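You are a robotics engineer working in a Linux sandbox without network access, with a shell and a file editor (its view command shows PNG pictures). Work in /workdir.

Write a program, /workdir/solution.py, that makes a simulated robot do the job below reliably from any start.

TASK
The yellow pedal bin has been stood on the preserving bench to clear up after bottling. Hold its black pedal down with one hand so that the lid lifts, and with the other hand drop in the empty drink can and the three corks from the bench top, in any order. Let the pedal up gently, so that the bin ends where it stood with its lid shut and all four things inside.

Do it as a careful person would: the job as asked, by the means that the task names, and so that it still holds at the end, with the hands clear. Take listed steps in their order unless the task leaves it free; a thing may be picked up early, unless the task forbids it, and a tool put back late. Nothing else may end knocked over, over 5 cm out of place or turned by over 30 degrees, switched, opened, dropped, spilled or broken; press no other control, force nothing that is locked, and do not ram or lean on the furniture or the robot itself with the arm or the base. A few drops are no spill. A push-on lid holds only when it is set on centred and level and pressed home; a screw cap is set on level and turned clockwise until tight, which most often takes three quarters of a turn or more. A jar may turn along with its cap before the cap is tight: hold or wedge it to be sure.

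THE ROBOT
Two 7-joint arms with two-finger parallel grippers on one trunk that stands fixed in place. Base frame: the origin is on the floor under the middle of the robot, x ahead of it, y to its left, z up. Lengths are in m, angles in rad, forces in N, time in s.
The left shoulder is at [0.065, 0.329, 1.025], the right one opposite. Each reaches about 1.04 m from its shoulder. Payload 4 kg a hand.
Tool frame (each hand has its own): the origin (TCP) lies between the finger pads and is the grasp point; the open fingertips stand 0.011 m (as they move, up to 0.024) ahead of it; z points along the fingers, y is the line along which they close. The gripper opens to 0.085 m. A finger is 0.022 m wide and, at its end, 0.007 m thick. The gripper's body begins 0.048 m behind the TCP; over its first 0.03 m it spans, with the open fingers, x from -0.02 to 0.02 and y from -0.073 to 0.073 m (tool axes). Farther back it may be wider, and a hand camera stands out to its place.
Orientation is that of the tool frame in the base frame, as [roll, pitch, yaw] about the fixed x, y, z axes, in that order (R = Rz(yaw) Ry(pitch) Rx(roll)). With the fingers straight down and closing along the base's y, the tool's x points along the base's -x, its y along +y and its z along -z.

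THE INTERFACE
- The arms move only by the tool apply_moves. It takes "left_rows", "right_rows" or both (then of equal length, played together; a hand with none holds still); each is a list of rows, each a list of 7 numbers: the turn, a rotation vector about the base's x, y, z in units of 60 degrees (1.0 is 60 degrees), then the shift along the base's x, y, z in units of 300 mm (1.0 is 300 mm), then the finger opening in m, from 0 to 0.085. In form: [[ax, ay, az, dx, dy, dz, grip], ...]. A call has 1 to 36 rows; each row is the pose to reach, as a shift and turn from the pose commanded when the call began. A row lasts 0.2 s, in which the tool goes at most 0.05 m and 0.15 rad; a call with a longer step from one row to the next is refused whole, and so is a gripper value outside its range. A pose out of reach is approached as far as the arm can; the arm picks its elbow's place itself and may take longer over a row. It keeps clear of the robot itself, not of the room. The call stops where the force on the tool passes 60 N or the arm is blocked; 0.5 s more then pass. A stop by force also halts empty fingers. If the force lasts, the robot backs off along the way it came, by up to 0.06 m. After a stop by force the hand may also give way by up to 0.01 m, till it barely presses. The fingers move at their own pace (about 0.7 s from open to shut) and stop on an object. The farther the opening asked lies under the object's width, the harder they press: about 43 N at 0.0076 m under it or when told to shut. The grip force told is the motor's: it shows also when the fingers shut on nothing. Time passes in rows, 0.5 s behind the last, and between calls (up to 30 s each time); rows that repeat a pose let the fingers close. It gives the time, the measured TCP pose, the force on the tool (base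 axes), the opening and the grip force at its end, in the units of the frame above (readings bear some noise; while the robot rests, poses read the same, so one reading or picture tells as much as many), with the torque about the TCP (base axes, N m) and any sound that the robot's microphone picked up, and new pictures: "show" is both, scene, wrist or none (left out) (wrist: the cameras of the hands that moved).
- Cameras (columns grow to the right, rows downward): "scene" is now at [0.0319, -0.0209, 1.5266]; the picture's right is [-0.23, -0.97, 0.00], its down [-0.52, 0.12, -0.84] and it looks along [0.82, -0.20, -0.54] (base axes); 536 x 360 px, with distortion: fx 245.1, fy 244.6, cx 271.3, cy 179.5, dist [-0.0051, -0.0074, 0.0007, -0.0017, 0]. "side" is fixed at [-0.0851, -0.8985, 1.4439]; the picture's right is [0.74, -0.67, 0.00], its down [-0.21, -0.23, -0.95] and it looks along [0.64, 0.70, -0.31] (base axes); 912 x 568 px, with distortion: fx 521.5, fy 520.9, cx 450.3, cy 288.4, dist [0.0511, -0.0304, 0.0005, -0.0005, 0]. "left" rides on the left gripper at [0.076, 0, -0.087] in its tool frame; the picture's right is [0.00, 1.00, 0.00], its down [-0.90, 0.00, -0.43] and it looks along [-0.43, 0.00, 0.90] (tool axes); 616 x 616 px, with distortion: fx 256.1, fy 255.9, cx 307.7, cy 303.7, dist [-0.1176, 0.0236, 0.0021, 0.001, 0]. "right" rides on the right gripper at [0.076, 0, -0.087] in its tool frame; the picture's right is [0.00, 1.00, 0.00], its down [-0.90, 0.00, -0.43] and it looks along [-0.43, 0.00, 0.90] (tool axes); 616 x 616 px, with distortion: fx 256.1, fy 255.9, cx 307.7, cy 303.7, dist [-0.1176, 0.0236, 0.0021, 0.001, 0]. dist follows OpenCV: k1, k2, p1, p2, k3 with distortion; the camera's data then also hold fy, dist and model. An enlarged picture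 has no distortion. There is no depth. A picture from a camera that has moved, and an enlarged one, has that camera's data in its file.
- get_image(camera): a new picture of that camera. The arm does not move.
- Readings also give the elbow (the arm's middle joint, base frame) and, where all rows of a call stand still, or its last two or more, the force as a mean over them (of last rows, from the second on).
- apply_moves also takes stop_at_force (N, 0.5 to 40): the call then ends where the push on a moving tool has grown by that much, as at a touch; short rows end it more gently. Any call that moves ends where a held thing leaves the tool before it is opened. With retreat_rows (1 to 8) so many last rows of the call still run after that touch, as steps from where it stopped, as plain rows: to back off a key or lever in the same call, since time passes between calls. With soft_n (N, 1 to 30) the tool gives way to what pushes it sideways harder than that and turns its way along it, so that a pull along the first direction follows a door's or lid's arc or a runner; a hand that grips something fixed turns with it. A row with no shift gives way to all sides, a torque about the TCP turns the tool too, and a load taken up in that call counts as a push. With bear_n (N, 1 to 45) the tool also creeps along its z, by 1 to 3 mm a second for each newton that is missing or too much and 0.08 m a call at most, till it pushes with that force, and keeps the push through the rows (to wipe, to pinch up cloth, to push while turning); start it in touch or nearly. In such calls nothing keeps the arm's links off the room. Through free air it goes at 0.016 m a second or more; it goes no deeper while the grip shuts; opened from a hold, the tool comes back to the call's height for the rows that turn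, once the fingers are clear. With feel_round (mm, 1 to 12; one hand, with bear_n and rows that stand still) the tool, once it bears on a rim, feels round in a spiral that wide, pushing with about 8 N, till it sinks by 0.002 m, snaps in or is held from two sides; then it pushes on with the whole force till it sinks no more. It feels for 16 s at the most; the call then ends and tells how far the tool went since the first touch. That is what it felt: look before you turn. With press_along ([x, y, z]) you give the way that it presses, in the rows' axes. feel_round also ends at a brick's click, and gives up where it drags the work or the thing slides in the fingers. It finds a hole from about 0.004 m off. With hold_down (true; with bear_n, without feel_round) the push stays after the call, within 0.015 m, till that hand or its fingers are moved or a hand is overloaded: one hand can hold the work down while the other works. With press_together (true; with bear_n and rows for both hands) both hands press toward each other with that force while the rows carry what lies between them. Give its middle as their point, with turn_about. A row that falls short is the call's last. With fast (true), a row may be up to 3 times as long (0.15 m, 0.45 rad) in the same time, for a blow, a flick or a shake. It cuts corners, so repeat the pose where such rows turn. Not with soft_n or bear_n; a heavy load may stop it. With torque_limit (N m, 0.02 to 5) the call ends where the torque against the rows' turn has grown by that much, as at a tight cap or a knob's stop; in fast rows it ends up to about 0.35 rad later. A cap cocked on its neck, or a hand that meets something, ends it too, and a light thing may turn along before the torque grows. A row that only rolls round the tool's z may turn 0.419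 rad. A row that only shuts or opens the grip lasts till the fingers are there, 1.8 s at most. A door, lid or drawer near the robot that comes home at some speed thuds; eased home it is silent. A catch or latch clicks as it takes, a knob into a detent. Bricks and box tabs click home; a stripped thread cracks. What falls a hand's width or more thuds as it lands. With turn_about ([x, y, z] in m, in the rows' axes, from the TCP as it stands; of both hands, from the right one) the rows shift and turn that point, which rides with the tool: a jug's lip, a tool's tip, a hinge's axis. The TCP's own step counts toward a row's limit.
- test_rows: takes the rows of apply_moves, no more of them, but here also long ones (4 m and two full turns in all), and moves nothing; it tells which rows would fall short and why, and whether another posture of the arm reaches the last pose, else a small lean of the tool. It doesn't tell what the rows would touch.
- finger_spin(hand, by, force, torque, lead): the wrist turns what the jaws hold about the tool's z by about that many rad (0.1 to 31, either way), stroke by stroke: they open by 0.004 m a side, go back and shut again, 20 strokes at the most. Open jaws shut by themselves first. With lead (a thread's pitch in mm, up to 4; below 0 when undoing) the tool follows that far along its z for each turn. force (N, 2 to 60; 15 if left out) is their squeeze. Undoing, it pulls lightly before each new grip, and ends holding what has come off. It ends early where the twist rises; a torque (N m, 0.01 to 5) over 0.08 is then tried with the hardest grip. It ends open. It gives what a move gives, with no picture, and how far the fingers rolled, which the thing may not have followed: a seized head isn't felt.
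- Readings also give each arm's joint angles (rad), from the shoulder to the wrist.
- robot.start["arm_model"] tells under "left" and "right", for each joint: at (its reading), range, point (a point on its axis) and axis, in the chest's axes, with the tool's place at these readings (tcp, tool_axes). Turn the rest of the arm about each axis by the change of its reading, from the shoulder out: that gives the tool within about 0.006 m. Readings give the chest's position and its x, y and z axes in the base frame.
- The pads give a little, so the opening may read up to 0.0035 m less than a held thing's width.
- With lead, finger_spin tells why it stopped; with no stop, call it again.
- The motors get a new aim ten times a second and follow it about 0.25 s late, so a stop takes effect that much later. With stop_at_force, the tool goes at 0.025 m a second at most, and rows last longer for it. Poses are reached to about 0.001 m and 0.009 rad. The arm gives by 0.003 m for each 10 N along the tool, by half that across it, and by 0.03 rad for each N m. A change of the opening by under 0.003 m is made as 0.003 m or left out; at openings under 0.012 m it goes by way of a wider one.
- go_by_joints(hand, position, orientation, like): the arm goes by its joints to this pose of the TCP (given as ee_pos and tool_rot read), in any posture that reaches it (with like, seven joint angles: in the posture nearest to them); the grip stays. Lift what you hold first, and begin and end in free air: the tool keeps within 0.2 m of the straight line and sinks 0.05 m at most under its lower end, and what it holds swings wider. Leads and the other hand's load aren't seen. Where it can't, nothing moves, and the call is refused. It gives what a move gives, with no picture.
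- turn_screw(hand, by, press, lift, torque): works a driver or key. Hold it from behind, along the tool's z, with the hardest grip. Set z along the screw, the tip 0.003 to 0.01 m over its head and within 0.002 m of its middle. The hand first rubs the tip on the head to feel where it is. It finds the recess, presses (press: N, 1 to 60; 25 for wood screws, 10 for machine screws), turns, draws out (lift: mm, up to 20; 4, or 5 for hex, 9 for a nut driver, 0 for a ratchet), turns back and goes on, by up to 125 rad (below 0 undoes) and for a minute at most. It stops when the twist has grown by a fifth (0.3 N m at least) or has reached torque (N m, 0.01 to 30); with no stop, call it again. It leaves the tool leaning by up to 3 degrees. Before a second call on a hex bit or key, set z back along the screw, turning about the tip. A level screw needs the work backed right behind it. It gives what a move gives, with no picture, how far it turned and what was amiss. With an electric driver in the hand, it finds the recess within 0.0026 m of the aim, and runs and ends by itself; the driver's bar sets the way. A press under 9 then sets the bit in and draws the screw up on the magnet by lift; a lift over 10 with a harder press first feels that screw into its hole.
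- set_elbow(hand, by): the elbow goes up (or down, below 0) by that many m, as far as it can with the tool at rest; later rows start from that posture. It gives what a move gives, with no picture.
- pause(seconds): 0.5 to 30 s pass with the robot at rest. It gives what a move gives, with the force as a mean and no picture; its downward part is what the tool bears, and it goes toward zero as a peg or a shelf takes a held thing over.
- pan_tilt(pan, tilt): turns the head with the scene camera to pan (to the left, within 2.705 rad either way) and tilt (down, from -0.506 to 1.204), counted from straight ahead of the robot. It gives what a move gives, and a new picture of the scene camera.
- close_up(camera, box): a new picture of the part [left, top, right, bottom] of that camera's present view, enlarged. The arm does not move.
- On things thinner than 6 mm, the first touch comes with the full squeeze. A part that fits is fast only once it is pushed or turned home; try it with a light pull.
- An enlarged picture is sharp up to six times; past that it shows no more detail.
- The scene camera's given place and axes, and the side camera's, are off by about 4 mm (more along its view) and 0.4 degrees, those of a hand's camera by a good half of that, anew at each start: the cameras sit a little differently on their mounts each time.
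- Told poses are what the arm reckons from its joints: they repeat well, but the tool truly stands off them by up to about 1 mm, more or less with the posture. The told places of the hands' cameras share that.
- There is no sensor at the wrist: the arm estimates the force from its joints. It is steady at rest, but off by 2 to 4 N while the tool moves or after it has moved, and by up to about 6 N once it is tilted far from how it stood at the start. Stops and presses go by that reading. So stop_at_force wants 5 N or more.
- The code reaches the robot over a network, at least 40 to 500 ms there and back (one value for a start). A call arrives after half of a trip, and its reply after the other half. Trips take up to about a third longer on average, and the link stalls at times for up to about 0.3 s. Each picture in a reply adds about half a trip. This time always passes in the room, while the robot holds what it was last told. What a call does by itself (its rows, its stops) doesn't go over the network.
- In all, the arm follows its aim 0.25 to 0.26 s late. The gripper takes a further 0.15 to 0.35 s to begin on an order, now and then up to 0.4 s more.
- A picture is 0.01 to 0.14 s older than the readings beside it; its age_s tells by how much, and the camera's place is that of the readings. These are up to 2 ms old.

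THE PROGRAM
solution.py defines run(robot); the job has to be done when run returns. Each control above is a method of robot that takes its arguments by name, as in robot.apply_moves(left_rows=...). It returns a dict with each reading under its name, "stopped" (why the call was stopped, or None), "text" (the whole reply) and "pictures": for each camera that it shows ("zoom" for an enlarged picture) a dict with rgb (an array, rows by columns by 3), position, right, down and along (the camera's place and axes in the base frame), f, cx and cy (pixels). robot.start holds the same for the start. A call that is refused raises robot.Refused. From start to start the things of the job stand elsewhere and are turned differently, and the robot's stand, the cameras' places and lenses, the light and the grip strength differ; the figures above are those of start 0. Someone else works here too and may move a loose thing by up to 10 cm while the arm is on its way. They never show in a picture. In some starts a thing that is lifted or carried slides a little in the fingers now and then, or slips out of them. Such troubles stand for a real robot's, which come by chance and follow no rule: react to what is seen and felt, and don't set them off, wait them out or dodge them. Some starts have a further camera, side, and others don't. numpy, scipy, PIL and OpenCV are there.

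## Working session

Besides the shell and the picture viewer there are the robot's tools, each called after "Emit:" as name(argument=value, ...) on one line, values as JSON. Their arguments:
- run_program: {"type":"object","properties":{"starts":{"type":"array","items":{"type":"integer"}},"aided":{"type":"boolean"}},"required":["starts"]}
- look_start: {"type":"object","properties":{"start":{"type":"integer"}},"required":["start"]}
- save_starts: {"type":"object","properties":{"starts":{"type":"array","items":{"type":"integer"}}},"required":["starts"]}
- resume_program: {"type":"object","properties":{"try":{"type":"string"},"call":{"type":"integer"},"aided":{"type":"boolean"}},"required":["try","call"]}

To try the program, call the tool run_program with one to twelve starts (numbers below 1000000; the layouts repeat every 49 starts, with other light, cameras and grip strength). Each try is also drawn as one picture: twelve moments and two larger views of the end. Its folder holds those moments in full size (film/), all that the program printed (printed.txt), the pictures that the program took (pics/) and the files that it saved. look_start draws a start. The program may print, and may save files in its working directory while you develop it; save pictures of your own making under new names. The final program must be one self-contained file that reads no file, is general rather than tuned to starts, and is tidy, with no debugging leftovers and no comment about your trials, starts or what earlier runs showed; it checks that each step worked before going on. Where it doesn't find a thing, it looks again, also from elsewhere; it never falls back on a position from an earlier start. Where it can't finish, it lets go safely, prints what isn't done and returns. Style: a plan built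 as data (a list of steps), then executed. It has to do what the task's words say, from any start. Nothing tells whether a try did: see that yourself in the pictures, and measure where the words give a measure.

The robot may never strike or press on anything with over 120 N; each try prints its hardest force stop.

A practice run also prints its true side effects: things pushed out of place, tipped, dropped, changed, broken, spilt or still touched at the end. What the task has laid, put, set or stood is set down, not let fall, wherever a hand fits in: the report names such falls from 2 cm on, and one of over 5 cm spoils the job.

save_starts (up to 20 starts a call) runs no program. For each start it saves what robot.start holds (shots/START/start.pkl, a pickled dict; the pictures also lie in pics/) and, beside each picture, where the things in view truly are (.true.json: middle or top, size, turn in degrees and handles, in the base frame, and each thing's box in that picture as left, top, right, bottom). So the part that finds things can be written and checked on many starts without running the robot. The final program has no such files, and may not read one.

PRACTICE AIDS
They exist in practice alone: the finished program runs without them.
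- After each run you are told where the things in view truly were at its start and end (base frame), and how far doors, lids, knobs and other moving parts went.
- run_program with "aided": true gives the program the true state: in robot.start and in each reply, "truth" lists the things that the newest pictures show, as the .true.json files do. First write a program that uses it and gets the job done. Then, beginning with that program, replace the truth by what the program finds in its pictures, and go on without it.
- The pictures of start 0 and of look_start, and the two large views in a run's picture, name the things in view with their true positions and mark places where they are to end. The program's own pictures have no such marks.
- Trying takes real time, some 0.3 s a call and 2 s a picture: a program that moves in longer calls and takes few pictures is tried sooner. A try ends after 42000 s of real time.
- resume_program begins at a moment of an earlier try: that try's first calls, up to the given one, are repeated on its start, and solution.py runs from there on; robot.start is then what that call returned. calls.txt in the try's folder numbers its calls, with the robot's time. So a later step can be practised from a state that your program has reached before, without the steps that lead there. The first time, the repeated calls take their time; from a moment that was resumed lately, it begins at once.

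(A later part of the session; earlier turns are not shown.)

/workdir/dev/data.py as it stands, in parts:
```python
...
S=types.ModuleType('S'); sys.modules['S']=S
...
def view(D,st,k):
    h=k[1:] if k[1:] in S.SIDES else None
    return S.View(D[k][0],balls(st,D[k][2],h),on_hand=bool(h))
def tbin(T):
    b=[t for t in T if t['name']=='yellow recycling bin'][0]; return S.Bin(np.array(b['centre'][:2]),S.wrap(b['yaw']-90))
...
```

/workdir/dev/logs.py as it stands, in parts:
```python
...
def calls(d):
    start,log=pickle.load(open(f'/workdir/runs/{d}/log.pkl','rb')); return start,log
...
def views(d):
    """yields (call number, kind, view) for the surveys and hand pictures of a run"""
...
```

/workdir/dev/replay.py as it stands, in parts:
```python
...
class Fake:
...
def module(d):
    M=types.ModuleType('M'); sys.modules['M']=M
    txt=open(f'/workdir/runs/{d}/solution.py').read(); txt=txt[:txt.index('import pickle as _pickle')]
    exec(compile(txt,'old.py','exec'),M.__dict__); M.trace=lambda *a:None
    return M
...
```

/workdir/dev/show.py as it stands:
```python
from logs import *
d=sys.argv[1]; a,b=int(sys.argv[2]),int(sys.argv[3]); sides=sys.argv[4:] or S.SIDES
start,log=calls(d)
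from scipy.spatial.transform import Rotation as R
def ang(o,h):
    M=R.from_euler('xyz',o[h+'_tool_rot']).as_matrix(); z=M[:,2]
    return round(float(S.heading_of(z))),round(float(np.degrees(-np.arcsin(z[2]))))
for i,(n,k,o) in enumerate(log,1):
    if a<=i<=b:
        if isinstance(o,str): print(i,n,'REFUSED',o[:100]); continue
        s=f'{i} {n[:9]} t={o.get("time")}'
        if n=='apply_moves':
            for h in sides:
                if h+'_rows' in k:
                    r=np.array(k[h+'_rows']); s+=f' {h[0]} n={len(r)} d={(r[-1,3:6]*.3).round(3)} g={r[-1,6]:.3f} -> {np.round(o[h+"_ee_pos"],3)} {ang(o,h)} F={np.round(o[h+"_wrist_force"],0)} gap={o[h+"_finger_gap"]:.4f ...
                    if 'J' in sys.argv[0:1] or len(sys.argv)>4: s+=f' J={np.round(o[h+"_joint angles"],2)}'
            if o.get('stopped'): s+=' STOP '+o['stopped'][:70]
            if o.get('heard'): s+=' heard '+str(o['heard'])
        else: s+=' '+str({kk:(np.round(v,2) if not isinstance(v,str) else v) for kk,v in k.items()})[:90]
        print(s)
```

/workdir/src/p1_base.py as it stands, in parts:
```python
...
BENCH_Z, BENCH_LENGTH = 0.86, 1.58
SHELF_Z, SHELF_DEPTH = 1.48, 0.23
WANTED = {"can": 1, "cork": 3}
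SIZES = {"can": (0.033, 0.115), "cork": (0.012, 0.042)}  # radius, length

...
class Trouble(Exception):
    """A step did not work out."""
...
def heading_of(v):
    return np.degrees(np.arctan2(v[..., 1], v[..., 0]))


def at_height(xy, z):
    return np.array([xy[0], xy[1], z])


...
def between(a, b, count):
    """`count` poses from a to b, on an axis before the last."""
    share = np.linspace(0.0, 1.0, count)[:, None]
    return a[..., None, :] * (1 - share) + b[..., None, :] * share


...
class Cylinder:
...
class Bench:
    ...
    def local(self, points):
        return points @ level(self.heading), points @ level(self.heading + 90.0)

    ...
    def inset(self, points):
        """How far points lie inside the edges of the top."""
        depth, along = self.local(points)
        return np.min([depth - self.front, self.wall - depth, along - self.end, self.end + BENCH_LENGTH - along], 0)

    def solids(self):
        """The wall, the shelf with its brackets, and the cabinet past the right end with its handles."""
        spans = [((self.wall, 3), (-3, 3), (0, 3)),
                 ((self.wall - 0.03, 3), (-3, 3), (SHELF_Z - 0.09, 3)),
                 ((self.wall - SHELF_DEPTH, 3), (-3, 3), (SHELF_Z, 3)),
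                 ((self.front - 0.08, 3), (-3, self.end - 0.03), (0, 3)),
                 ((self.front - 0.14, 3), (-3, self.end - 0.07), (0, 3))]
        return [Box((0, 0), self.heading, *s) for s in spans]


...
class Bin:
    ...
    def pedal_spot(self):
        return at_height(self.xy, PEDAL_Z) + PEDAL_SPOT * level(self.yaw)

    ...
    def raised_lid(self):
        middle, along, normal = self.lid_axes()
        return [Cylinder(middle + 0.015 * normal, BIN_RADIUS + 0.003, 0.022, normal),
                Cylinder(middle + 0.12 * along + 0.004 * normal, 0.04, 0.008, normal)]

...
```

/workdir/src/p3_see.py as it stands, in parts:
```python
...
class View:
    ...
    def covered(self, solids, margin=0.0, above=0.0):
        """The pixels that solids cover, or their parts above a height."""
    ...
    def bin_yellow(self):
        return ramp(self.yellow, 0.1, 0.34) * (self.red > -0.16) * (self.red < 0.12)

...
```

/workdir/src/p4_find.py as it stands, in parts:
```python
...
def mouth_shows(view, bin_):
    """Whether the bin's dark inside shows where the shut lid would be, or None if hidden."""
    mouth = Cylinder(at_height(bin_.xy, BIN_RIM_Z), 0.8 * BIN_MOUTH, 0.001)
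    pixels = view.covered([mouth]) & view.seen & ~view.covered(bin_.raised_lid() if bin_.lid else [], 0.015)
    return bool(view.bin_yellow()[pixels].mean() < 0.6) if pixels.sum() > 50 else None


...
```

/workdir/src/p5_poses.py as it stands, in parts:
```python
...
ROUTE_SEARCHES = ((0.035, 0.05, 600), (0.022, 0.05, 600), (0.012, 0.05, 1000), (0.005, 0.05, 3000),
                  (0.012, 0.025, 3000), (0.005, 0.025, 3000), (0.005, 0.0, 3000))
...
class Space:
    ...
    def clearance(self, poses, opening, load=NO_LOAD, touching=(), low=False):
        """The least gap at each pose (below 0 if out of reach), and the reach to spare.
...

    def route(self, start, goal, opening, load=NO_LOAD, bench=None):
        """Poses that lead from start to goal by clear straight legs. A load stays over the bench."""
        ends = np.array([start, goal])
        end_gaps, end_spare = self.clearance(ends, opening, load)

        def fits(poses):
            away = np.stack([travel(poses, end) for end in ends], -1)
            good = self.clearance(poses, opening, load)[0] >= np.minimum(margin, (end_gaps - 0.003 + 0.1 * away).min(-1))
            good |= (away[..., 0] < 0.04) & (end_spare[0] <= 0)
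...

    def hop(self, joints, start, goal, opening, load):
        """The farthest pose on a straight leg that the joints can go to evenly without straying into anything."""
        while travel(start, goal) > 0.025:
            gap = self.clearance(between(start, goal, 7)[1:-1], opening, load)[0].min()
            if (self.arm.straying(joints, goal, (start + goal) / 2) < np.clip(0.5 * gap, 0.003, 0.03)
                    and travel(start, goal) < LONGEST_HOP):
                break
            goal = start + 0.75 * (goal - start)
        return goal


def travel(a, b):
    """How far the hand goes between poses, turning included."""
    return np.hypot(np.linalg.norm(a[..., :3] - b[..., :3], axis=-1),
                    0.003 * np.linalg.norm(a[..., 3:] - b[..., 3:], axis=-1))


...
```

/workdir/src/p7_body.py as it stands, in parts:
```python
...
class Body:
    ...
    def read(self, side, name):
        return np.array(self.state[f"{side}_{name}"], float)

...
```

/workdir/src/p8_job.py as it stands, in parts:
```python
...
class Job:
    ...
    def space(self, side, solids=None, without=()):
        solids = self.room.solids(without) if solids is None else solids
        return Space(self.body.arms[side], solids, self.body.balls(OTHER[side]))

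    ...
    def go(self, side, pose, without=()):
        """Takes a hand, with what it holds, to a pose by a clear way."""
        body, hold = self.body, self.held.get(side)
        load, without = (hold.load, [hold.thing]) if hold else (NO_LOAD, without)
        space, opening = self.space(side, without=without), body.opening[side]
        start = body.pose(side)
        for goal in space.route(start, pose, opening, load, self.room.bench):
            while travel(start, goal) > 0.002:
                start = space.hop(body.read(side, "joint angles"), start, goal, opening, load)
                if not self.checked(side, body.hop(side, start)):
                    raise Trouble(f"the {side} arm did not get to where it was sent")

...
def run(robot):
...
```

View /workdir/runs/024_start116/film.png

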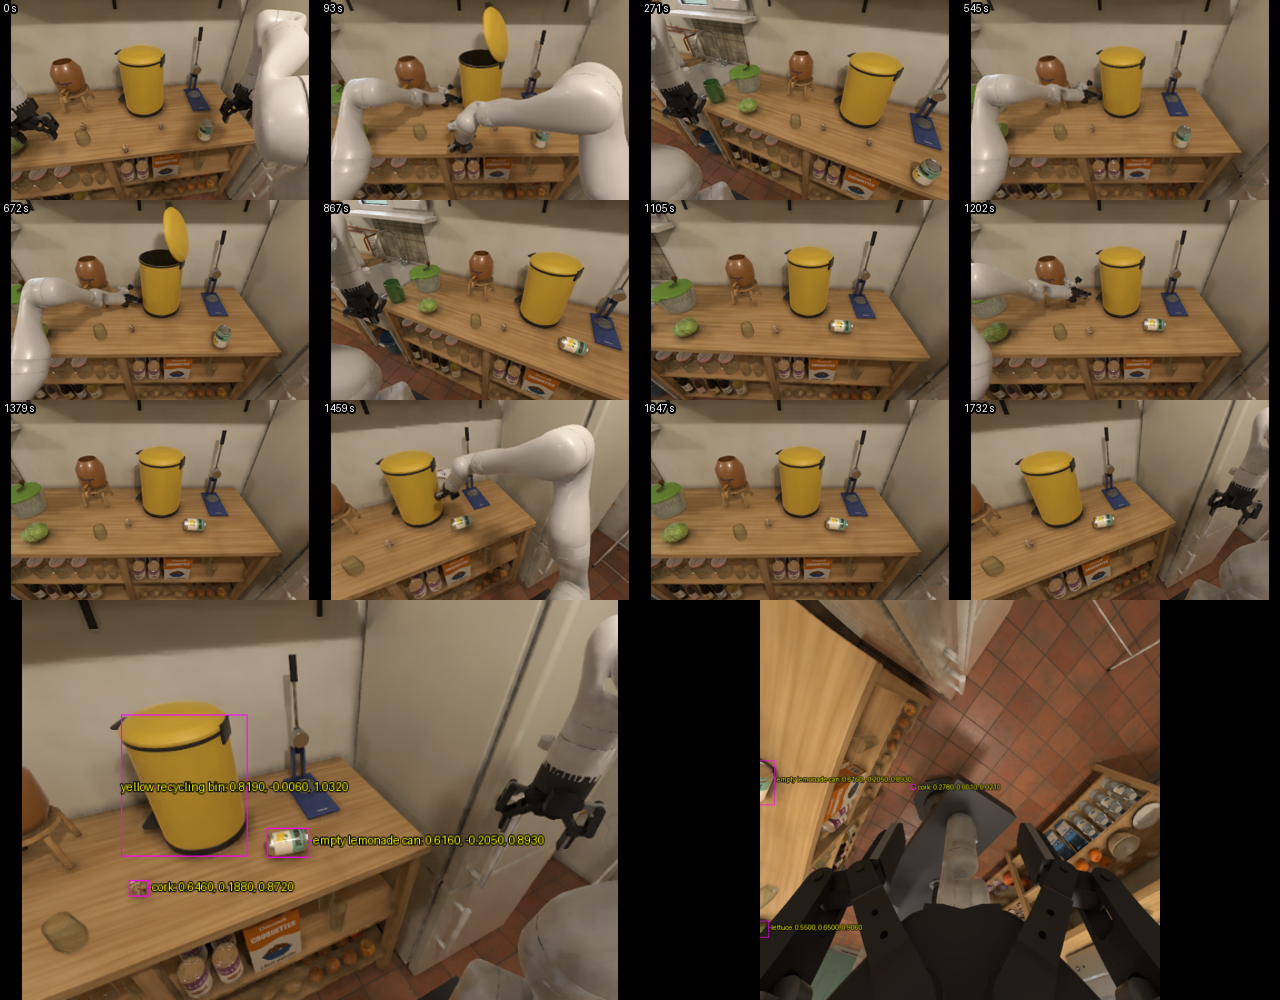

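```bash
cd /workdir/dev; python3 show.py 024_start116 46 100 right | cut -c1-250; cat > t_lid3.py <<'E'
from replay import *
d=sys.argv[1]
M=module(d); fake=Fake(d); orig=M.mouth_shows; ims=[]
def ms(view,bin_):
    r=orig(view,bin_)
    mouth = M.Cylinder(M.at_height(bin_.xy, M.BIN_RIM_Z), 0.8 * M.BIN_MOUTH, 0.001)
    a=view.covered([mouth]); pixels = a & view.seen & ~view.covered(bin_.raised_lid() if bin_.lid else [], 0.015)
    print(fake.i,r,'lid',bin_.lid,'px',a.sum(),pixels.sum(),'yellow',view.bin_yellow()[pixels].mean() if pixels.any() else None)
    u,v=np.argwhere(a).mean(0)[::-1].astype(int)
    o=view.rgb.copy(); o2=o.copy(); o2[pixels]=(0.5*o2[pixels]+[0,0,127]).astype(np.uint8)
    f=lambda o:cv2.resize(np.pad(o,((80,80),(80,80),(0,0)))[v+20:v+140,u+20:u+140],None,fx=2.5,fy=2.5,interpolation=cv2.INTER_CUBIC)
    im=np.vstack([f(o),f(o2)]); cv2.putText(im,f'{fake.i} {r}',(5,20),0,.6,(255,0,0),2); ims.append(im)
    return r
M.mouth_shows=ms
try: M.run(fake)
except Diverged as e: print(e)
cv2.imwrite('/workdir/view/lid.png',np.hstack(ims[:5])[...,::-1])
E
python3 t_lid3.py 024_start116
```

```text
46 apply_mov t=76.3
47 apply_mov t=77.4
48 pan_tilt t=78.5 {'pan': np.float64(-0.01), 'tilt': np.float64(0.66)}
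49 apply_mov t=80.1 r n=2 d=[0. 0. 0.] g=0.048 -> [ 0.208 -0.543  1.14 ] (-145, 90) F=[0. 0. 2.] gap=0.0483 gf=0 J=[-1.02 -0.13 -0.05  1.68 -0.01  1.59  0.01]
50 go_by_joi t=83.3 {'hand': 'right', 'position': array([ 0.28, -0.35,  1.09]), 'orientation': array([-3.14, -
51 go_by_joi t=85.8 {'hand': 'right', 'position': array([ 0.35, -0.17,  1.05]), 'orientation': array([ 3.14, -
52 go_by_joi t=87.8 {'hand': 'right', 'position': array([0.44, 0.08, 0.99]), 'orientation': array([-3.14, -0.3
53 get_image t=None {'camera': 'right'}
54 apply_mov t=89.4 r n=4 d=[ 0.007  0.007 -0.037] g=0.048 -> [0.45  0.085 0.952] (36, 67) F=[0. 0. 1.] gap=0.0483 gf=0 J=[ 0.86  0.46 -0.    1.66  0.16  0.64 -0.34]
55 apply_mov t=92.5 r n=6 d=[ 0.018  0.014 -0.056] g=0.048 -> [0.468 0.098 0.896] (37, 68) F=[-0. -0.  2.] gap=0.0483 gf=0 J=[ 0.85  0.58  0.    1.66  0.16  0.52 -0.34]
56 apply_mov t=94.6 r n=2 d=[0. 0. 0.] g=0.018 -> [0.468 0.098 0.897] (37, 68) F=[-1.  0.  3.] gap=0.0239 gf=20 J=[ 0.85  0.58  0.    1.66  0.16  0.52 -0.34]
57 apply_mov t=96.1 r n=5 d=[-0.006 -0.004  0.048] g=0.018 -> [0.461 0.095 0.945] (36, 68) F=[ 1.  0. -1.] gap=0.0239 gf=20 J=[ 0.85  0.5  -0.01  1.62  0.15  0.65 -0.34]
58 go_by_joi t=100.6 {'hand': 'right', 'position': array([0.51, 0.06, 1.09]), 'orientation': array([-3.1 , -0.9
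59 go_by_joi t=102.9 {'hand': 'right', 'position': array([0.56, 0.04, 1.19]), 'orientation': array([-2.95, -1.3
60 apply_mov t=104.0 heard thud
61 apply_mov t=105.2
62 apply_mov t=106.7 r n=2 d=[0. 0. 0.] g=0.048 -> [0.542 0.038 1.138] (12, 24) F=[-0.  0. -1.] gap=0.0481 gf=0 J=[ 0.96  0.25 -0.02  1.87  1.56  0.69 -1.98]
63 go_by_joi t=110.2 {'hand': 'right', 'position': array([0.51, 0.02, 1.1 ]), 'orientation': array([-3.11, -0.8
64 go_by_joi t=114.0 {'hand': 'right', 'position': array([ 0.48, -0.01,  1.04]), 'orientation': array([ 3.14, -
65 get_image t=None {'camera': 'right'}
66 go_by_joi t=116.5 {'hand': 'right', 'position': array([ 0.36, -0.24,  1.08]), 'orientation': array([ 3.14, -
67 go_by_joi t=119.1 {'hand': 'right', 'position': array([ 0.28, -0.41,  1.12]), 'orientation': array([-3.14, -
68 go_by_joi t=122.2 {'hand': 'right', 'position': array([ 0.21, -0.54,  1.14]), 'orientation': array([-3.14, -
69 pan_tilt t=123.3 {'pan': np.float64(0.05), 'tilt': np.float64(0.66)}
70 close_up t=None {'camera': 'scene', 'box': array([  0,  65, 180, 185])}
71 close_up t=None {'camera': 'scene', 'box': array([178,  65, 358, 185])}
72 close_up t=None {'camera': 'scene', 'box': array([356,  65, 536, 185])}
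73 close_up t=None {'camera': 'scene', 'box': array([  0, 178, 180, 298])}
74 close_up t=None {'camera': 'scene', 'box': array([178, 178, 358, 298])}
75 close_up t=None {'camera': 'scene', 'box': array([356, 178, 536, 298])}
76 apply_mov t=125.9 r n=2 d=[0. 0. 0.] g=0.085 -> [ 0.21  -0.543  1.14 ] (35, 90) F=[-0. -0.  1.] gap=0.0851 gf=0 J=[-0.95 -0.13  0.02  1.68 -0.    1.6   0.  ]
77 go_by_joi t=128.8 {'hand': 'right', 'position': array([ 0.35, -0.41,  1.09]), 'orientation': array([-3.14, -
78 go_by_joi t=131.3 {'hand': 'right', 'position': array([ 0.46, -0.3 ,  1.05]), 'orientation': array([-3.14, -
79 get_image t=None {'camera': 'right'}
80 apply_mov t=133.0 r n=4 d=[ 0.012  0.    -0.037] g=0.085 -> [ 0.471 -0.3    1.013] (-6, 68) F=[-0.  1.  0.] gap=0.0851 gf=0 J=[ 0.08  0.05 -0.07  2.    0.15  0.72 -0.35]
81 apply_mov t=134.2
82 apply_mov t=137.1 r n=6 d=[ 0.023 -0.003 -0.056] g=0.085 -> [ 0.495 -0.302  0.957] (-7, 67) F=[ 0. -0. -0.] gap=0.0851 gf=0 J=[ 0.15  0.18  0.02  2.07  0.19  0.52 -0.39]
83 apply_mov t=139.4 r n=2 d=[0. 0. 0.] g=0.062 -> [ 0.496 -0.302  0.958] (-7, 67) F=[-1. -0.  2.] gap=0.0651 gf=10 J=[ 0.15  0.18  0.02  2.06  0.19  0.52 -0.39]
84 apply_mov t=141.0 r n=5 d=[-0.009  0.     0.048] g=0.062 -> [ 0.486 -0.302  1.006] (-7, 67) F=[-0.  0. -2.] gap=0.0651 gf=10 J=[ 0.14  0.09  0.01  1.99  0.15  0.69 -0.34]
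85 go_by_joi t=145.2 {'hand': 'right', 'position': array([ 0.53, -0.13,  1.1 ]), 'orientation': array([-3.12, -
86 go_by_joi t=147.6 {'hand': 'right', 'position': array([0.57, 0.05, 1.19]), 'orientation': array([-3.05, -0.9
87 go_by_joi t=149.1 {'hand': 'right', 'position': array([0.59, 0.11, 1.22]), 'orientation': array([-3.01, -1.0
88 go_by_joi t=150.7 {'hand': 'right', 'position': array([0.62, 0.11, 1.31]), 'orientation': array([-3.05, -1.1
89 go_by_joi t=151.7 {'hand': 'right', 'position': array([0.63, 0.11, 1.34]), 'orientation': array([-3.07, -1.1
90 go_by_joi t=153.9 {'hand': 'right', 'position': array([0.66, 0.08, 1.31]), 'orientation': array([-3.01, -1.4
91 go_by_joints REFUSED it found no way there; nothing moved
92 apply_mov t=156.1 r n=4 d=[ 0.04  -0.028 -0.027] g=0.062 -> [0.706 0.05  1.284] (-20, -7) F=[-2. -0. -2.] gap=0.0651 gf=10 J=[ 1.02  0.79  0.19  1.03  1.65  1.25 -1.87]
93 go_by_joi t=158.1 {'hand': 'right', 'position': array([0.72, 0.04, 1.28]), 'orientation': array([ 0.  , -1.3
94 pan_tilt t=159.1 {'pan': np.float64(-0.01), 'tilt': np.float64(0.66)}
95 go_by_joi t=161.1 {'hand': 'right', 'position': array([0.65, 0.08, 1.38]), 'orientation': array([-0.43, -1.4
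96 go_by_joi t=162.9 {'hand': 'right', 'position': array([0.6 , 0.12, 1.47]), 'orientation': array([-1.84, -1.5
97 go_by_joi t=165.1 {'hand': 'right', 'position': array([0.59, 0.05, 1.37]), 'orientation': array([-3.06, -1.1
98 go_by_joi t=167.2 {'hand': 'right', 'position': array([ 0.57, -0.01,  1.28]), 'orientation': array([-3.14, -
99 go_by_joi t=168.3 {'hand': 'right', 'position': array([ 0.57, -0.03,  1.24]), 'orientation': array([ 3.14, -
100 go_by_joi t=170.8 {'hand': 'right', 'position': array([ 0.52, -0.18,  1.11]), 'orientation': array([ 3.14, -
48 True lid 68.0 px 1133 754 yellow 0.5140339
a cork has slipped out of the fingers
a cork is left for later: a cork is not to be seen
94 False lid 68.0 px 1124 58 yellow 0.6599891
drop_in: the lid has come down
130 False lid 0.0 px 1128 1128 yellow 0.99888104
218 True lid 68.0 px 1163 751 yellow 0.49369225
a cork has slipped out of the fingers
a cork is left for later: a cork is not to be seen
a cork has slipped out of the fingers
270 False lid 68.0 px 1157 84 yellow 0.9880477
drop_in: the lid has come down
304 False lid 0.0 px 1155 1155 yellow 0.9954696
393 True lid 68.0 px 1122 771 yellow 0.47847992
a can has slipped out of the fingers
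436 False lid 68.0 px 1122 85 yellow 0.6940492
drop_in: the lid has come down
472 False lid 0.0 px 1118 1118 yellow 0.9982187
560 True lid 68.0 px 1144 750 yellow 0.5010082
575 False lid 68.0 px 1144 112 yellow 0.8360905
drop_in: the lid has come down
put_back: a cork has slipped out of the fingers
605 False lid 0.0 px 1148 1148 yellow 0.99572927
694 True lid 68.0 px 1147 752 yellow 0.52190506
a cork has slipped out of the fingers
722 False lid 68.0 px 1145 118 yellow 0.7867267
drop_in: the lid has come down
760 False lid 0.0 px 1154 1154 yellow 0.9961261
849 True lid 68.0 px 1142 741 yellow 0.52446723
866 False lid 68.0 px 1144 95 yellow 0.9304465
drop_in: the lid has come down
903 False lid 0.0 px 1148 1148 yellow 0.99578196
Not done: 1 can(s) not known to be in the bin; Not done: 3 cork(s) not known to be in the bin
```

View /workdir/view/lid.png

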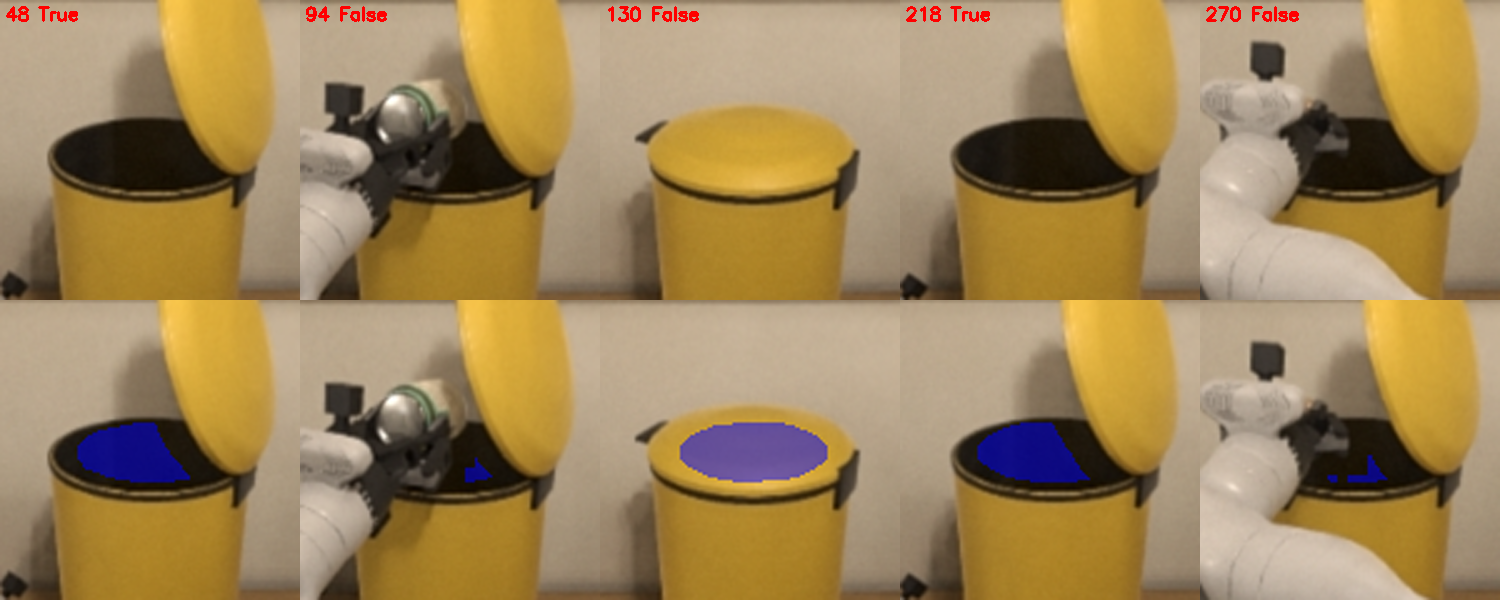

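```bash
cd /workdir/dev; cat > t_lid4.py <<'E'
from logs import *
import os
rows=[]
for d in sorted(os.listdir('/workdir/runs')):
    if d[:3] not in('021','023','024') or not os.path.exists(f'/workdir/runs/{d}/log.pkl'): continue
    start,log=calls(d)
    for i,kind,mk in views(d):
        if kind!='plain' or i<8: continue
        o=log[i-1][2]
        T=o.get('truth') or []
        b=[t for t in T if t['name']=='yellow recycling bin']
        if not b: continue
        bin_=tbin(T); v=mk()
        # pedal hand down?
        up=any(o[h+'_ee_pos'][2]<0.93 and np.hypot(*(np.array(o[h+'_ee_pos'][:2])-bin_.pedal_spot()[:2]))<0.05 for h in S.SIDES)
        bin_.lid=68.*up
        mouth = S.Cylinder(S.at_height(bin_.xy, S.BIN_RIM_Z), 0.8 * S.BIN_MOUTH, 0.001)
        px = v.covered([mouth]) & v.seen & ~v.covered(bin_.raised_lid() if up else [], 0.015)
        if px.sum()>50: rows.append((d,i,up,px.sum(),np.median(v.light[px]),np.percentile(v.light[px],10),np.percentile(v.light[px],90),v.bin_yellow()[px].mean()))
for up in (True,False):
    R=sorted([r for r in rows if r[2]==up],key=lambda r:r[4])
    print(up,len(R))
    for r in R[:4]+R[-8:]: print('  ',r[:4],np.round(r[4:],2))
E
python3 t_lid4.py
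```

```text
True 113
   ('023_start66', 184, True, np.int64(1087)) [-1.66 -2.   -1.43  0.02]
   ('023_start66', 74, True, np.int64(1073)) [-1.66 -2.01 -1.38  0.01]
   ('023_start67', 85, True, np.int64(52)) [-1.56 -1.72 -1.36  0.56]
   ('023_start67', 47, True, np.int64(691)) [-1.54 -1.64 -1.46  0.51]
   ('023_start64', 131, True, np.int64(591)) [-1.14 -1.24 -1.05  0.  ]
   ('023_start59', 127, True, np.int64(518)) [-1.14 -1.28 -0.99  0.  ]
   ('023_start64', 116, True, np.int64(635)) [-1.14 -1.23 -1.04  0.  ]
   ('023_start64', 78, True, np.int64(621)) [-1.13 -1.23 -1.04  0.  ]
   ('023_start59', 87, True, np.int64(518)) [-1.12 -1.28 -1.01  0.  ]
   ('023_start59', 109, True, np.int64(518)) [-1.12 -1.28 -1.01  0.  ]
   ('024_start117', 125, True, np.int64(51)) [-1.11 -1.14 -1.08  0.  ]
   ('024_start117', 57, True, np.int64(259)) [-1.04 -1.1  -0.99  0.  ]
False 40
   ('023_start60', 142, False, np.int64(928)) [0.22 0.18 0.31 1.  ]
   ('021_start4', 203, False, np.int64(1022)) [0.24 0.21 0.32 1.  ]
   ('024_start139', 131, False, np.int64(616)) [0.24 0.21 0.32 1.  ]
   ('023_start65', 151, False, np.int64(795)) [0.25 0.21 0.35 1.  ]
   ('023_start66', 257, False, np.int64(1120)) [0.42 0.38 0.52 0.94]
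   ('023_start66', 158, False, np.int64(1123)) [0.43 0.39 0.53 0.94]
   ('024_start116', 760, False, np.int64(1139)) [0.44 0.4  0.52 1.  ]
   ('024_start116', 605, False, np.int64(1139)) [0.44 0.41 0.52 1.  ]
   ('024_start116', 472, False, np.int64(1132)) [0.44 0.41 0.52 1.  ]
   ('024_start116', 903, False, np.int64(1125)) [0.44 0.41 0.52 1.  ]
   ('024_start116', 304, False, np.int64(1129)) [0.45 0.41 0.52 1.  ]
   ('024_start116', 130, False, np.int64(1137)) [0.45 0.42 0.52 1.  ]
```

```bash
cd /workdir/dev; cat > t_slips.py <<'E'
from logs import *
import os
from scipy.spatial.transform import Rotation as R
def ang(o,h):
    M=R.from_euler('xyz',o[h+'_tool_rot']).as_matrix(); z=M[:,2]
    return round(float(S.heading_of(z))),round(float(np.degrees(-np.arcsin(z[2]))))
for d in sorted(os.listdir('/workdir/runs')):
    if int(d[:3])<15 or not os.path.exists(f'/workdir/runs/{d}/log.pkl'): continue
    start,log=calls(d); held={}; out=[]; n=0
    for i,(nm,k,o) in enumerate(log,1):
        if isinstance(o,str) or o.get('time') is None: continue
        for h in S.SIDES:
            hold=o[h+'_grip_force']>3 and o[h+'_finger_gap']>0.012
            if hold and h not in held: held[h]=(o['time'],o[h+'_finger_gap'],o[h+'_grip_force'],ang(o,h),o[h+'_ee_pos']); n+=1
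            elif h in held and not hold:
                t0,gap,gf,a,p=held.pop(h)
                slip='left the tool' in str(o.get('stopped')) or not(nm=='apply_moves' and h+'_rows' in k and k[h+'_rows'][-1][6]>gap+0.005)
                out.append((slip,f"{'SLIP' if slip else 'ok  '} call {i} {h} {nm[:8]} after {o['time']-t0:.1f}s gap {gap} gf {gf} ang {a}->{ang(o,h)} from {np.round(p,2)} at {np.round(o[h+'_ee_pos'],2)}"))
    if any(s for s,_ in out):
        print(d,n)
        for s,l in out: print('   ',l)
    else: print(d,n,'no slips', end='; ')
E
python3 t_slips.py
```

```text
015_start0 4 no slips; 015_start2 5 no slips; 015_start5 4 no slips; 015_start9 4 no slips; 017_start1 4 no slips; 017_start19 4
    SLIP call 35 left apply_mo after 3.6s gap 0.0653 gf 11.9 ang (-18, 53)->(-28, 53) from [ 0.55 -0.23  0.96] at [ 0.53 -0.18  1.07]
    ok   call 56 left apply_mo after 11.7s gap 0.0236 gf 21.5 ang (-6, 60)->(8, 12) from [0.6  0.16 0.9 ] at [ 0.67 -0.04  1.28]
    ok   call 67 left apply_mo after 11.6s gap 0.024 gf 21.4 ang (17, 67)->(8, 12) from [0.6 0.3 0.9] at [ 0.67 -0.04  1.28]
    ok   call 173 left apply_mo after 190.5s gap 0.0236 gf 20.8 ang (15, 38)->(33, 68) from [0.84 0.26 0.89] at [0.48 0.74 0.99]
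017_start33 8 no slips; 017_start35 6
    SLIP call 76 left apply_mo after 6.1s gap 0.0651 gf 14.4 ang (-44, 45)->(-42, 17) from [ 0.49 -0.28  0.96] at [0.59 0.   1.23]
    ok   call 89 left apply_mo after 12.3s gap 0.0651 gf 14.1 ang (-36, 67)->(-25, 12) from [ 0.6  -0.06  0.96] at [ 0.86 -0.07  1.32]
    SLIP call 97 left apply_mo after 4.5s gap 0.0234 gf 30.9 ang (-12, 67)->(-13, 51) from [0.58 0.22 0.9 ] at [0.63 0.14 1.09]
    ok   call 110 left apply_mo after 11.3s gap 0.0241 gf 32.4 ang (-14, 67)->(-25, 12) from [0.66 0.14 0.89] at [ 0.87 -0.08  1.28]
    ok   call 122 left apply_mo after 15.1s gap 0.0241 gf 31.3 ang (22, 67)->(-25, 12) from [0.46 0.49 0.9 ] at [ 0.88 -0.08  1.28]
    ok   call 133 left apply_mo after 11.5s gap 0.0234 gf 31.3 ang (-16, 68)->(-26, 12) from [0.77 0.12 0.9 ] at [ 0.87 -0.08  1.28]
017_start36 6 no slips; 017_start4 6 no slips; 017_start45 4 no slips; 017_start6 5 no slips; 019_start1 4 no slips; 019_start19 7
    ok   call 64 left apply_mo after 23.2s gap 0.0653 gf 12.1 ang (-20, 52)->(8, -12) from [ 0.55 -0.23  0.96] at [ 0.66 -0.04  1.31]
    ok   call 87 left apply_mo after 24.3s gap 0.0236 gf 21.1 ang (-7, 60)->(-4, 0) from [0.6  0.16 0.9 ] at [ 0.69 -0.05  1.28]
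    ok   call 112 left apply_mo after 25.9s gap 0.024 gf 21.9 ang (-23, 75)->(-5, 0) from [0.6 0.3 0.9] at [ 0.69 -0.05  1.27]
    ok   call 146 left apply_mo after 10.9s gap 0.0236 gf 21.6 ang (15, 30)->(15, 30) from [0.84 0.26 0.89] at [0.84 0.26 0.9 ]
    SLIP call 220 left apply_mo after 1.4s gap 0.0236 gf 16.8 ang (15, 30)->(16, 30) from [0.84 0.26 0.89] at [0.82 0.26 0.93]
    ok   call 242 left apply_mo after 8.2s gap 0.024 gf 21.9 ang (14, 30)->(5, 30) from [0.85 0.25 0.89] at [0.85 0.25 0.89]
    ok   call 331 left apply_mo after 24.0s gap 0.024 gf 21.3 ang (15, 30)->(-4, 0) from [0.85 0.26 0.89] at [ 0.69 -0.05  1.28]
019_start22 5 no slips; 019_start33 5
    ok   call 328 right apply_mo after 17.7s gap 0.0239 gf 19.5 ang (24, 68)->(-3, 12) from [ 0.54 -0.02  0.9 ] at [ 0.91 -0.15  1.28]
    ok   call 346 right apply_mo after 20.6s gap 0.0236 gf 19.4 ang (49, 45)->(-3, 12) from [0.69 0.02 0.89] at [ 0.91 -0.15  1.28]
    SLIP call 357 right go_by_jo after 3.6s gap 0.0239 gf 18.9 ang (10, 67)->(7, 51) from [ 0.66 -0.23  0.9 ] at [ 0.68 -0.22  1.03]
    ok   call 377 right apply_mo after 17.0s gap 0.0239 gf 19.0 ang (4, 60)->(-3, 12) from [ 0.72 -0.23  0.89] at [ 0.91 -0.15  1.28]
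    ok   call 398 right apply_mo after 18.4s gap 0.0654 gf 12.1 ang (-3, 68)->(-14, -12) from [ 0.62 -0.37  0.96] at [ 0.88 -0.16  1.3 ]
019_start36 10 no slips; 019_start4 4 no slips; 019_start43 0 no slips; 019_start6 5 no slips; 021_start1 4 no slips; 021_start33 6
    SLIP call 113 right go_by_jo after 9.1s gap 0.0236 gf 19.5 ang (56, 67)->(11, 30) from [ 0.62 -0.05  0.9 ] at [ 0.7  -0.08  1.16]
    ok   call 156 right apply_mo after 25.2s gap 0.0236 gf 19.2 ang (50, 37)->(-2, 12) from [0.69 0.02 0.89] at [ 0.91 -0.14  1.28]
    ok   call 175 right apply_mo after 26.0s gap 0.0239 gf 19.2 ang (10, 67)->(-2, 12) from [ 0.66 -0.23  0.9 ] at [ 0.91 -0.14  1.28]
    ok   call 194 right apply_mo after 17.1s gap 0.0654 gf 12.1 ang (-4, 67)->(-15, -12) from [ 0.62 -0.37  0.96] at [ 0.88 -0.15  1.3 ]
    ok   call 246 left apply_mo after 7.9s gap 0.0445 gf 32.4 ang (-74, 67)->(-75, 68) from [ 0.6  -0.09  0.89] at [ 0.64 -0.06  0.89]
    ok   call 284 right apply_mo after 19.8s gap 0.0239 gf 22.0 ang (1, 68)->(-3, 0) from [ 0.64 -0.08  0.89] at [ 0.88 -0.15  1.28]
021_start34 5
    ok   call 138 right apply_mo after 20.3s gap 0.0235 gf 20.6 ang (86, 67)->(-7, 12) from [0.57 0.04 0.9 ] at [ 0.83 -0.06  1.28]
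    SLIP call 149 right go_by_jo after 4.2s gap 0.0235 gf 21.3 ang (62, 75)->(52, 62) from [0.52 0.08 0.9 ] at [0.55 0.08 1.03]
    ok   call 170 right apply_mo after 22.7s gap 0.0235 gf 24.5 ang (42, 67)->(-7, 12) from [0.57 0.12 0.89] at [ 0.83 -0.06  1.28]
    ok   call 189 right apply_mo after 21.7s gap 0.0241 gf 20.9 ang (27, 68)->(-8, 12) from [ 0.64 -0.02  0.9 ] at [ 0.83 -0.06  1.28]
    ok   call 210 right apply_mo after 24.9s gap 0.0653 gf 9.2 ang (-34, 67)->(-19, -12) from [ 0.54 -0.54  0.96] at [ 0.8  -0.06  1.3 ]
021_start36 4 no slips; 021_start4 4 no slips; 021_start42 5
    ok   call 138 left apply_mo after 23.9s gap 0.0235 gf 21.4 ang (-67, 67)->(-13, 0) from [0.51 0.1  0.9 ] at [ 0.86 -0.07  1.27]
    ok   call 156 left apply_mo after 20.2s gap 0.0239 gf 21.2 ang (-50, 68)->(-13, 0) from [0.52 0.07 0.9 ] at [ 0.86 -0.07  1.27]
    SLIP call 168 left apply_mo after 2.2s gap 0.0651 gf 10.1 ang (-78, 30)->(-79, 30) from [ 0.48 -0.35  0.95] at [ 0.48 -0.33  0.99]
    ok   call 199 left apply_mo after 32.6s gap 0.0651 gf 10.2 ang (-68, 37)->(-13, -12) from [ 0.47 -0.33  0.95] at [ 0.87 -0.08  1.32]
    ok   call 219 left apply_mo after 17.1s gap 0.0239 gf 21.7 ang (-66, 90)->(-13, 12) from [0.59 0.15 0.9 ] at [ 0.86 -0.08  1.28]
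021_start43 4 no slips; 021_start47 4 no slips; 023_start56 5 no slips; 023_start57 4 no slips; 023_start59 6 no slips; 023_start60 5 no slips; 023_start61 5 no slips; 023_start62 5 no slips; 023_start63 4 no slips; 023_start64 5 no slips; 023_start65 5 no slips; 023_start66 6 no slips; 023_start67 6 no slips; 023_start69 5 no slips; 024_start109 4 no slips; 024_start115 9
    SLIP call 26 left go_by_jo after 3.7s gap 0.0237 gf 15.3 ang (-7, 60)->(-26, 53) from [0.73 0.25 0.9 ] at [0.61 0.1  0.97]
    ok   call 43 left apply_mo after 15.4s gap 0.0237 gf 15.4 ang (-31, 60)->(-32, 60) from [0.56 0.14 0.89] at [ 0.52 -0.33  0.89]
    SLIP call 78 right go_by_jo after 4.7s gap 0.0237 gf 15.5 ang (38, 68)->(30, 42) from [0.48 0.15 0.9 ] at [0.52 0.12 1.09]
    ok   call 98 right apply_mo after 16.7s gap 0.0241 gf 15.8 ang (36, 68)->(-3, 0) from [0.5  0.12 0.89] at [ 0.68 -0.05  1.28]
    SLIP call 113 right go_by_jo after 5.6s gap 0.0241 gf 16.1 ang (59, 38)->(53, 38) from [0.55 0.22 0.89] at [0.53 0.15 1.01]
    SLIP call 127 right apply_mo after 1.9s gap 0.0241 gf 15.7 ang (43, 68)->(41, 67) from [0.48 0.14 0.89] at [0.48 0.14 0.93]
    ok   call 146 right apply_mo after 17.9s gap 0.0241 gf 16.0 ang (46, 67)->(-3, 0) from [0.49 0.13 0.89] at [ 0.69 -0.05  1.28]
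    ok   call 172 right apply_mo after 28.0s gap 0.0657 gf 7.7 ang (-17, 68)->(-15, -12) from [ 0.53 -0.47  0.96] at [ 0.66 -0.06  1.3 ]
    ok   call 191 right apply_mo after 17.5s gap 0.0237 gf 15.5 ang (-21, 67)->(-3, 0) from [ 0.53 -0.34  0.89] at [ 0.69 -0.05  1.28]
024_start116 12
    ok   call 25 left apply_mo after 8.1s gap 0.0239 gf 20.4 ang (1, 82)->(-6, 83) from [0.65 0.35 0.9 ] at [0.6  0.16 0.9 ]
    SLIP call 59 right go_by_jo after 8.3s gap 0.0239 gf 19.5 ang (37, 68)->(12, 24) from [0.47 0.1  0.9 ] at [0.54 0.04 1.14]
    ok   call 104 right apply_mo after 37.3s gap 0.0651 gf 9.8 ang (-7, 67)->(2, 67) from [ 0.5  -0.3   0.96] at [ 0.49 -0.3   0.96]
    SLIP call 229 right go_by_jo after 6.6s gap 0.0239 gf 19.9 ang (15, 67)->(13, 25) from [ 0.59 -0.09  0.9 ] at [0.6  0.03 1.23]
    SLIP call 254 right apply_mo after 2.1s gap 0.0237 gf 20.6 ang (31, 67)->(33, 68) from [0.59 0.16 0.9 ] at [0.59 0.15 0.94]
    ok   call 278 right apply_mo after 28.5s gap 0.0239 gf 20.2 ang (42, 67)->(42, 67) from [0.59 0.15 0.9 ] at [0.59 0.15 0.9 ]
    SLIP call 403 right go_by_jo after 7.5s gap 0.0651 gf 9.2 ang (-6, 67)->(-13, 43) from [ 0.49 -0.3   0.96] at [ 0.57 -0.03  1.15]
    ok   call 445 right apply_mo after 42.7s gap 0.066 gf 15.4 ang (84, 68)->(86, 68) from [ 0.61 -0.21  0.9 ] at [ 0.61 -0.21  0.9 ]
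    SLIP call 578 right go_by_jo after 18.6s gap 0.0239 gf 19.8 ang (33, 67)->(30, 44) from [0.59 0.15 0.9 ] at [0.6  0.15 1.12]
    SLIP call 705 right go_by_jo after 4.1s gap 0.0237 gf 23.5 ang (37, 67)->(32, 58) from [0.58 0.17 0.89] at [0.6  0.16 0.99]
    ok   call 732 right apply_mo after 30.1s gap 0.0237 gf 23.7 ang (29, 53)->(32, 53) from [0.63 0.18 0.89] at [0.63 0.18 0.9 ]
    ok   call 877 right apply_mo after 45.0s gap 0.0649 gf 9.5 ang (78, 67)->(79, 67) from [ 0.61 -0.2   0.9 ] at [ 0.61 -0.2   0.92]
024_start117 4 no slips; 024_start121 5
    ok   call 96 right apply_mo after 16.0s gap 0.024 gf 21.3 ang (23, 68)->(12, 24) from [ 0.48 -0.05  0.9 ] at [ 0.87 -0.13  1.28]
    SLIP call 106 right go_by_jo after 3.9s gap 0.0237 gf 21.2 ang (44, 68)->(22, 42) from [0.51 0.11 0.9 ] at [ 0.64 -0.02  1.15]
    ok   call 129 right apply_mo after 25.5s gap 0.044 gf 22.0 ang (66, 53)->(0, 0) from [ 0.71 -0.02  0.89] at [ 0.85 -0.15  1.28]
    ok   call 146 right apply_mo after 16.0s gap 0.0237 gf 21.4 ang (35, 52)->(13, 24) from [0.63 0.08 0.9 ] at [ 0.87 -0.13  1.28]
    ok   call 176 right apply_mo after 27.2s gap 0.0653 gf 5.9 ang (24, 68)->(1, 0) from [ 0.58 -0.48  0.96] at [ 0.86 -0.14  1.31]
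024_start129 4 no slips; 024_start133 4 no slips; 024_start137 4 no slips; 024_start138 4 no slips; 024_start139 4 no slips; 024_start140 4 no slips; 024_start144 4 no slips; 
```

```bash
cd /workdir; python3 - <<'E'
import re
p='src/p4_find.py'; s=open(p).read()
s=s.replace("return bool(view.bin_yellow()[pixels].mean() < 0.6) if pixels.sum() > 50 else None","return bool(np.median(view.light[pixels]) < -0.45) if pixels.sum() > 50 else None")
open(p,'w').write(s)

p='src/p1_base.py'; s=open(p).read()
s=s.replace('''    def solids(self):
        """The wall, the shelf''','''    def fall_risk(self, points):
        """How likely a thing is to bounce off the top if it falls from these points."""
        depth, along = self.local(points)
        spread = 0.02 + 0.2 * np.maximum(points[..., 2] - BENCH_Z, CARRY_HEIGHT)
        return np.exp(-np.minimum(depth - self.front, along - self.end) / spread)

    def solids(self):
        """The wall, the shelf''')
s=s.replace("SHELF_Z, SHELF_DEPTH = 1.48, 0.23\n","SHELF_Z, SHELF_DEPTH = 1.48, 0.23\nCARRY_HEIGHT = 0.15  # just over the loose things\n")
open(p,'w').write(s)

p='src/p5_poses.py'; s=open(p).read()
a=s.index("    def route(self, start, goal"); b=s.index("    def hop(self, joints")
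s=s[:a]+s[b:]
router='''class Router:
    """Finds a way of clear straight legs between two poses. A load stays over the bench."""

    def __init__(self, space, start, goal, opening, load, bench):
        self.space, self.opening, self.load, self.bench = space, opening, load, bench
        self.ends = np.array([start, goal])
        self.end_gaps, self.end_spare = space.clearance(self.ends, opening, load)
        self.margin = self.inset = 0.0
        self.random = np.random.default_rng(0)

    def route(self):
        """The poses that follow the start."""
        for self.margin, self.inset, count in ROUTE_SEARCHES:
            way = self.search(count)
            if way is not None:
                return (self.safer(way) if len(self.load) else way)[1:]
        raise Trouble("there is no clear way for the arm")

    def fits(self, poses):
        away = np.stack([travel(poses, end) for end in self.ends], -1)
        needed = np.minimum(self.margin, (self.end_gaps - 0.003 + 0.1 * away).min(-1))
        good = self.space.clearance(poses, self.opening, self.load)[0] >= needed
        good |= (away[..., 0] < 0.04) & (self.end_spare[0] <= 0)
        if len(self.load):
            good &= self.bench.inset(poses[..., :3]) >= min(self.inset, self.bench.inset(self.ends[:, :3]).min() - 0.015)
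        return good

    def clear(self, firsts, lasts):
        firsts, lasts = np.broadcast_arrays(firsts, lasts)
        good = self.fits(between(firsts, lasts, 8)).all(-1)
        if good.any():
            count = int(travel(firsts[good], lasts[good]).max() / 0.015) + 2
            good[good] = self.fits(between(firsts[good], lasts[good], count)).all(-1)
        return good

    def scatter(self, count):
        return self.random.normal(size=(count, 6)) * self.random.uniform(0, 1, (count, 1)) * [.2, .2, .15, 25, 20, 10]

    def grown(self, ways, nodes):
        """The ways by which nodes are reached, straight from where the ways begin or from their nearest end."""
        tips = np.array([way[-1] for way in ways])
        parents, good = np.zeros(len(nodes), int), self.clear(tips[0], nodes)
        if len(ways) > 1:
            parents[~good] = 1 + travel(tips[1:, None], nodes[~good]).argmin(0)
            good[~good] = self.clear(tips[parents[~good]], nodes[~good])
        return {i: ways[parents[i]] + [nodes[i]] for i in np.nonzero(good)[0]}

    def search(self, count):
        """A way from end to end through some of so many random poses, or None."""
        start, goal = self.ends
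        if self.clear(start[None], goal)[0]:
            return self.ends
        shares = self.random.uniform(-0.2, 1.2, (count, 2)).clip(0, 1).repeat(3, 1)
        nodes = start + shares * (goal - start) + self.scatter(count)
        nodes = nodes[self.fits(nodes)]
        nodes = nodes[np.argsort(travel(start, nodes) + travel(nodes, goal))]
        outward, inward = [[start]], [[goal]]
        for batch in np.array_split(nodes, len(nodes) // 30 + 1):
            firsts, lasts = self.grown(outward, batch), self.grown(inward, batch)
            ways = [firsts[i] + lasts[i][-2::-1] for i in firsts if i in lasts]
            if ways:
                return np.array(min(ways, key=len))
            outward, inward = outward + list(firsts.values()), inward + list(lasts.values())
        return None

    def exposure(self, ways):
        """The length of ways, weighted by the risk of losing a load that slips."""
        firsts, lasts = ways[..., :-1, :], ways[..., 1:, :]
        risks = self.bench.fall_risk(between(firsts, lasts, 6)[..., :3]).mean(-1)
        return (travel(firsts, lasts) * (risks + 0.02)).sum(-1)

    def safer(self, way):
        """A way bent so that the load goes high only where it is well in from the bench's edges."""
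        self.margin = max(self.margin, ROUTE_SEARCHES[1][0])
        while len(way) < 4 and travel(*self.ends) > 0.15:
            longest = travel(way[:-1], way[1:]).argmax()
            way = np.insert(way, longest + 1, way[longest:longest + 2].mean(0), 0)
        for i in list(range(1, len(way) - 1)) * 8:
            trials = np.repeat(way[None], 100, 0)
            trials[:, i] += 0.5 * self.scatter(100)
            exposures = self.exposure(trials) + np.where(trials[:, i, 2] < BENCH_Z + CARRY_HEIGHT, np.inf, 0)
            trials = trials[np.argsort(exposures)[:min((exposures < self.exposure(way)).sum(), 25)]]
            good = self.clear(trials[:, i - 1], trials[:, i]) & self.clear(trials[:, i], trials[:, i + 1])
            way = trials[good][0] if good.any() else way
        return way


def travel(a, b):'''
s=s.replace("def travel(a, b):",router)
open(p,'w').write(s)

p='src/p8_job.py'; s=open(p).read()
s=s.replace("for goal in space.route(start, pose, opening, load, self.room.bench):","for goal in Router(space, start, pose, opening, load, self.room.bench).route():")
open(p,'w').write(s)
E
cd dev; grep -n "\.route(" *.py; (python3 replay.py 024_start109 024_start121 024_start129 024_start137 024_start138 024_start140 > /tmp/r1.txt 2>&1 &  python3 replay.py 024_start115 024_start117 024_start133 024_start144 024_start139 024_start116 > /tmp/r2.txt 2>&1; wait); cat /tmp/r1.txt /tmp/r2.txt | grep 024_
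```

```text
t_route.py:9:        try: r=s.route(*a); print(i,'ok',len(r),round(time.time()-t,1))
t_route.py:15:            try: r=s.route(*a[:4],b); print('  ',inset,'ok',len(r),round(time.time()-t,1), [p for p in r])
024_start109 37 []
024_start121 44 []
024_start129 35 []
024_start137 45 []
024_start138 42 []
024_start140 37 []
024_start115 39 []
024_start117 25 []
024_start133 43 []
024_start144 47 []
024_start139 23 []
024_start116 169 []
```

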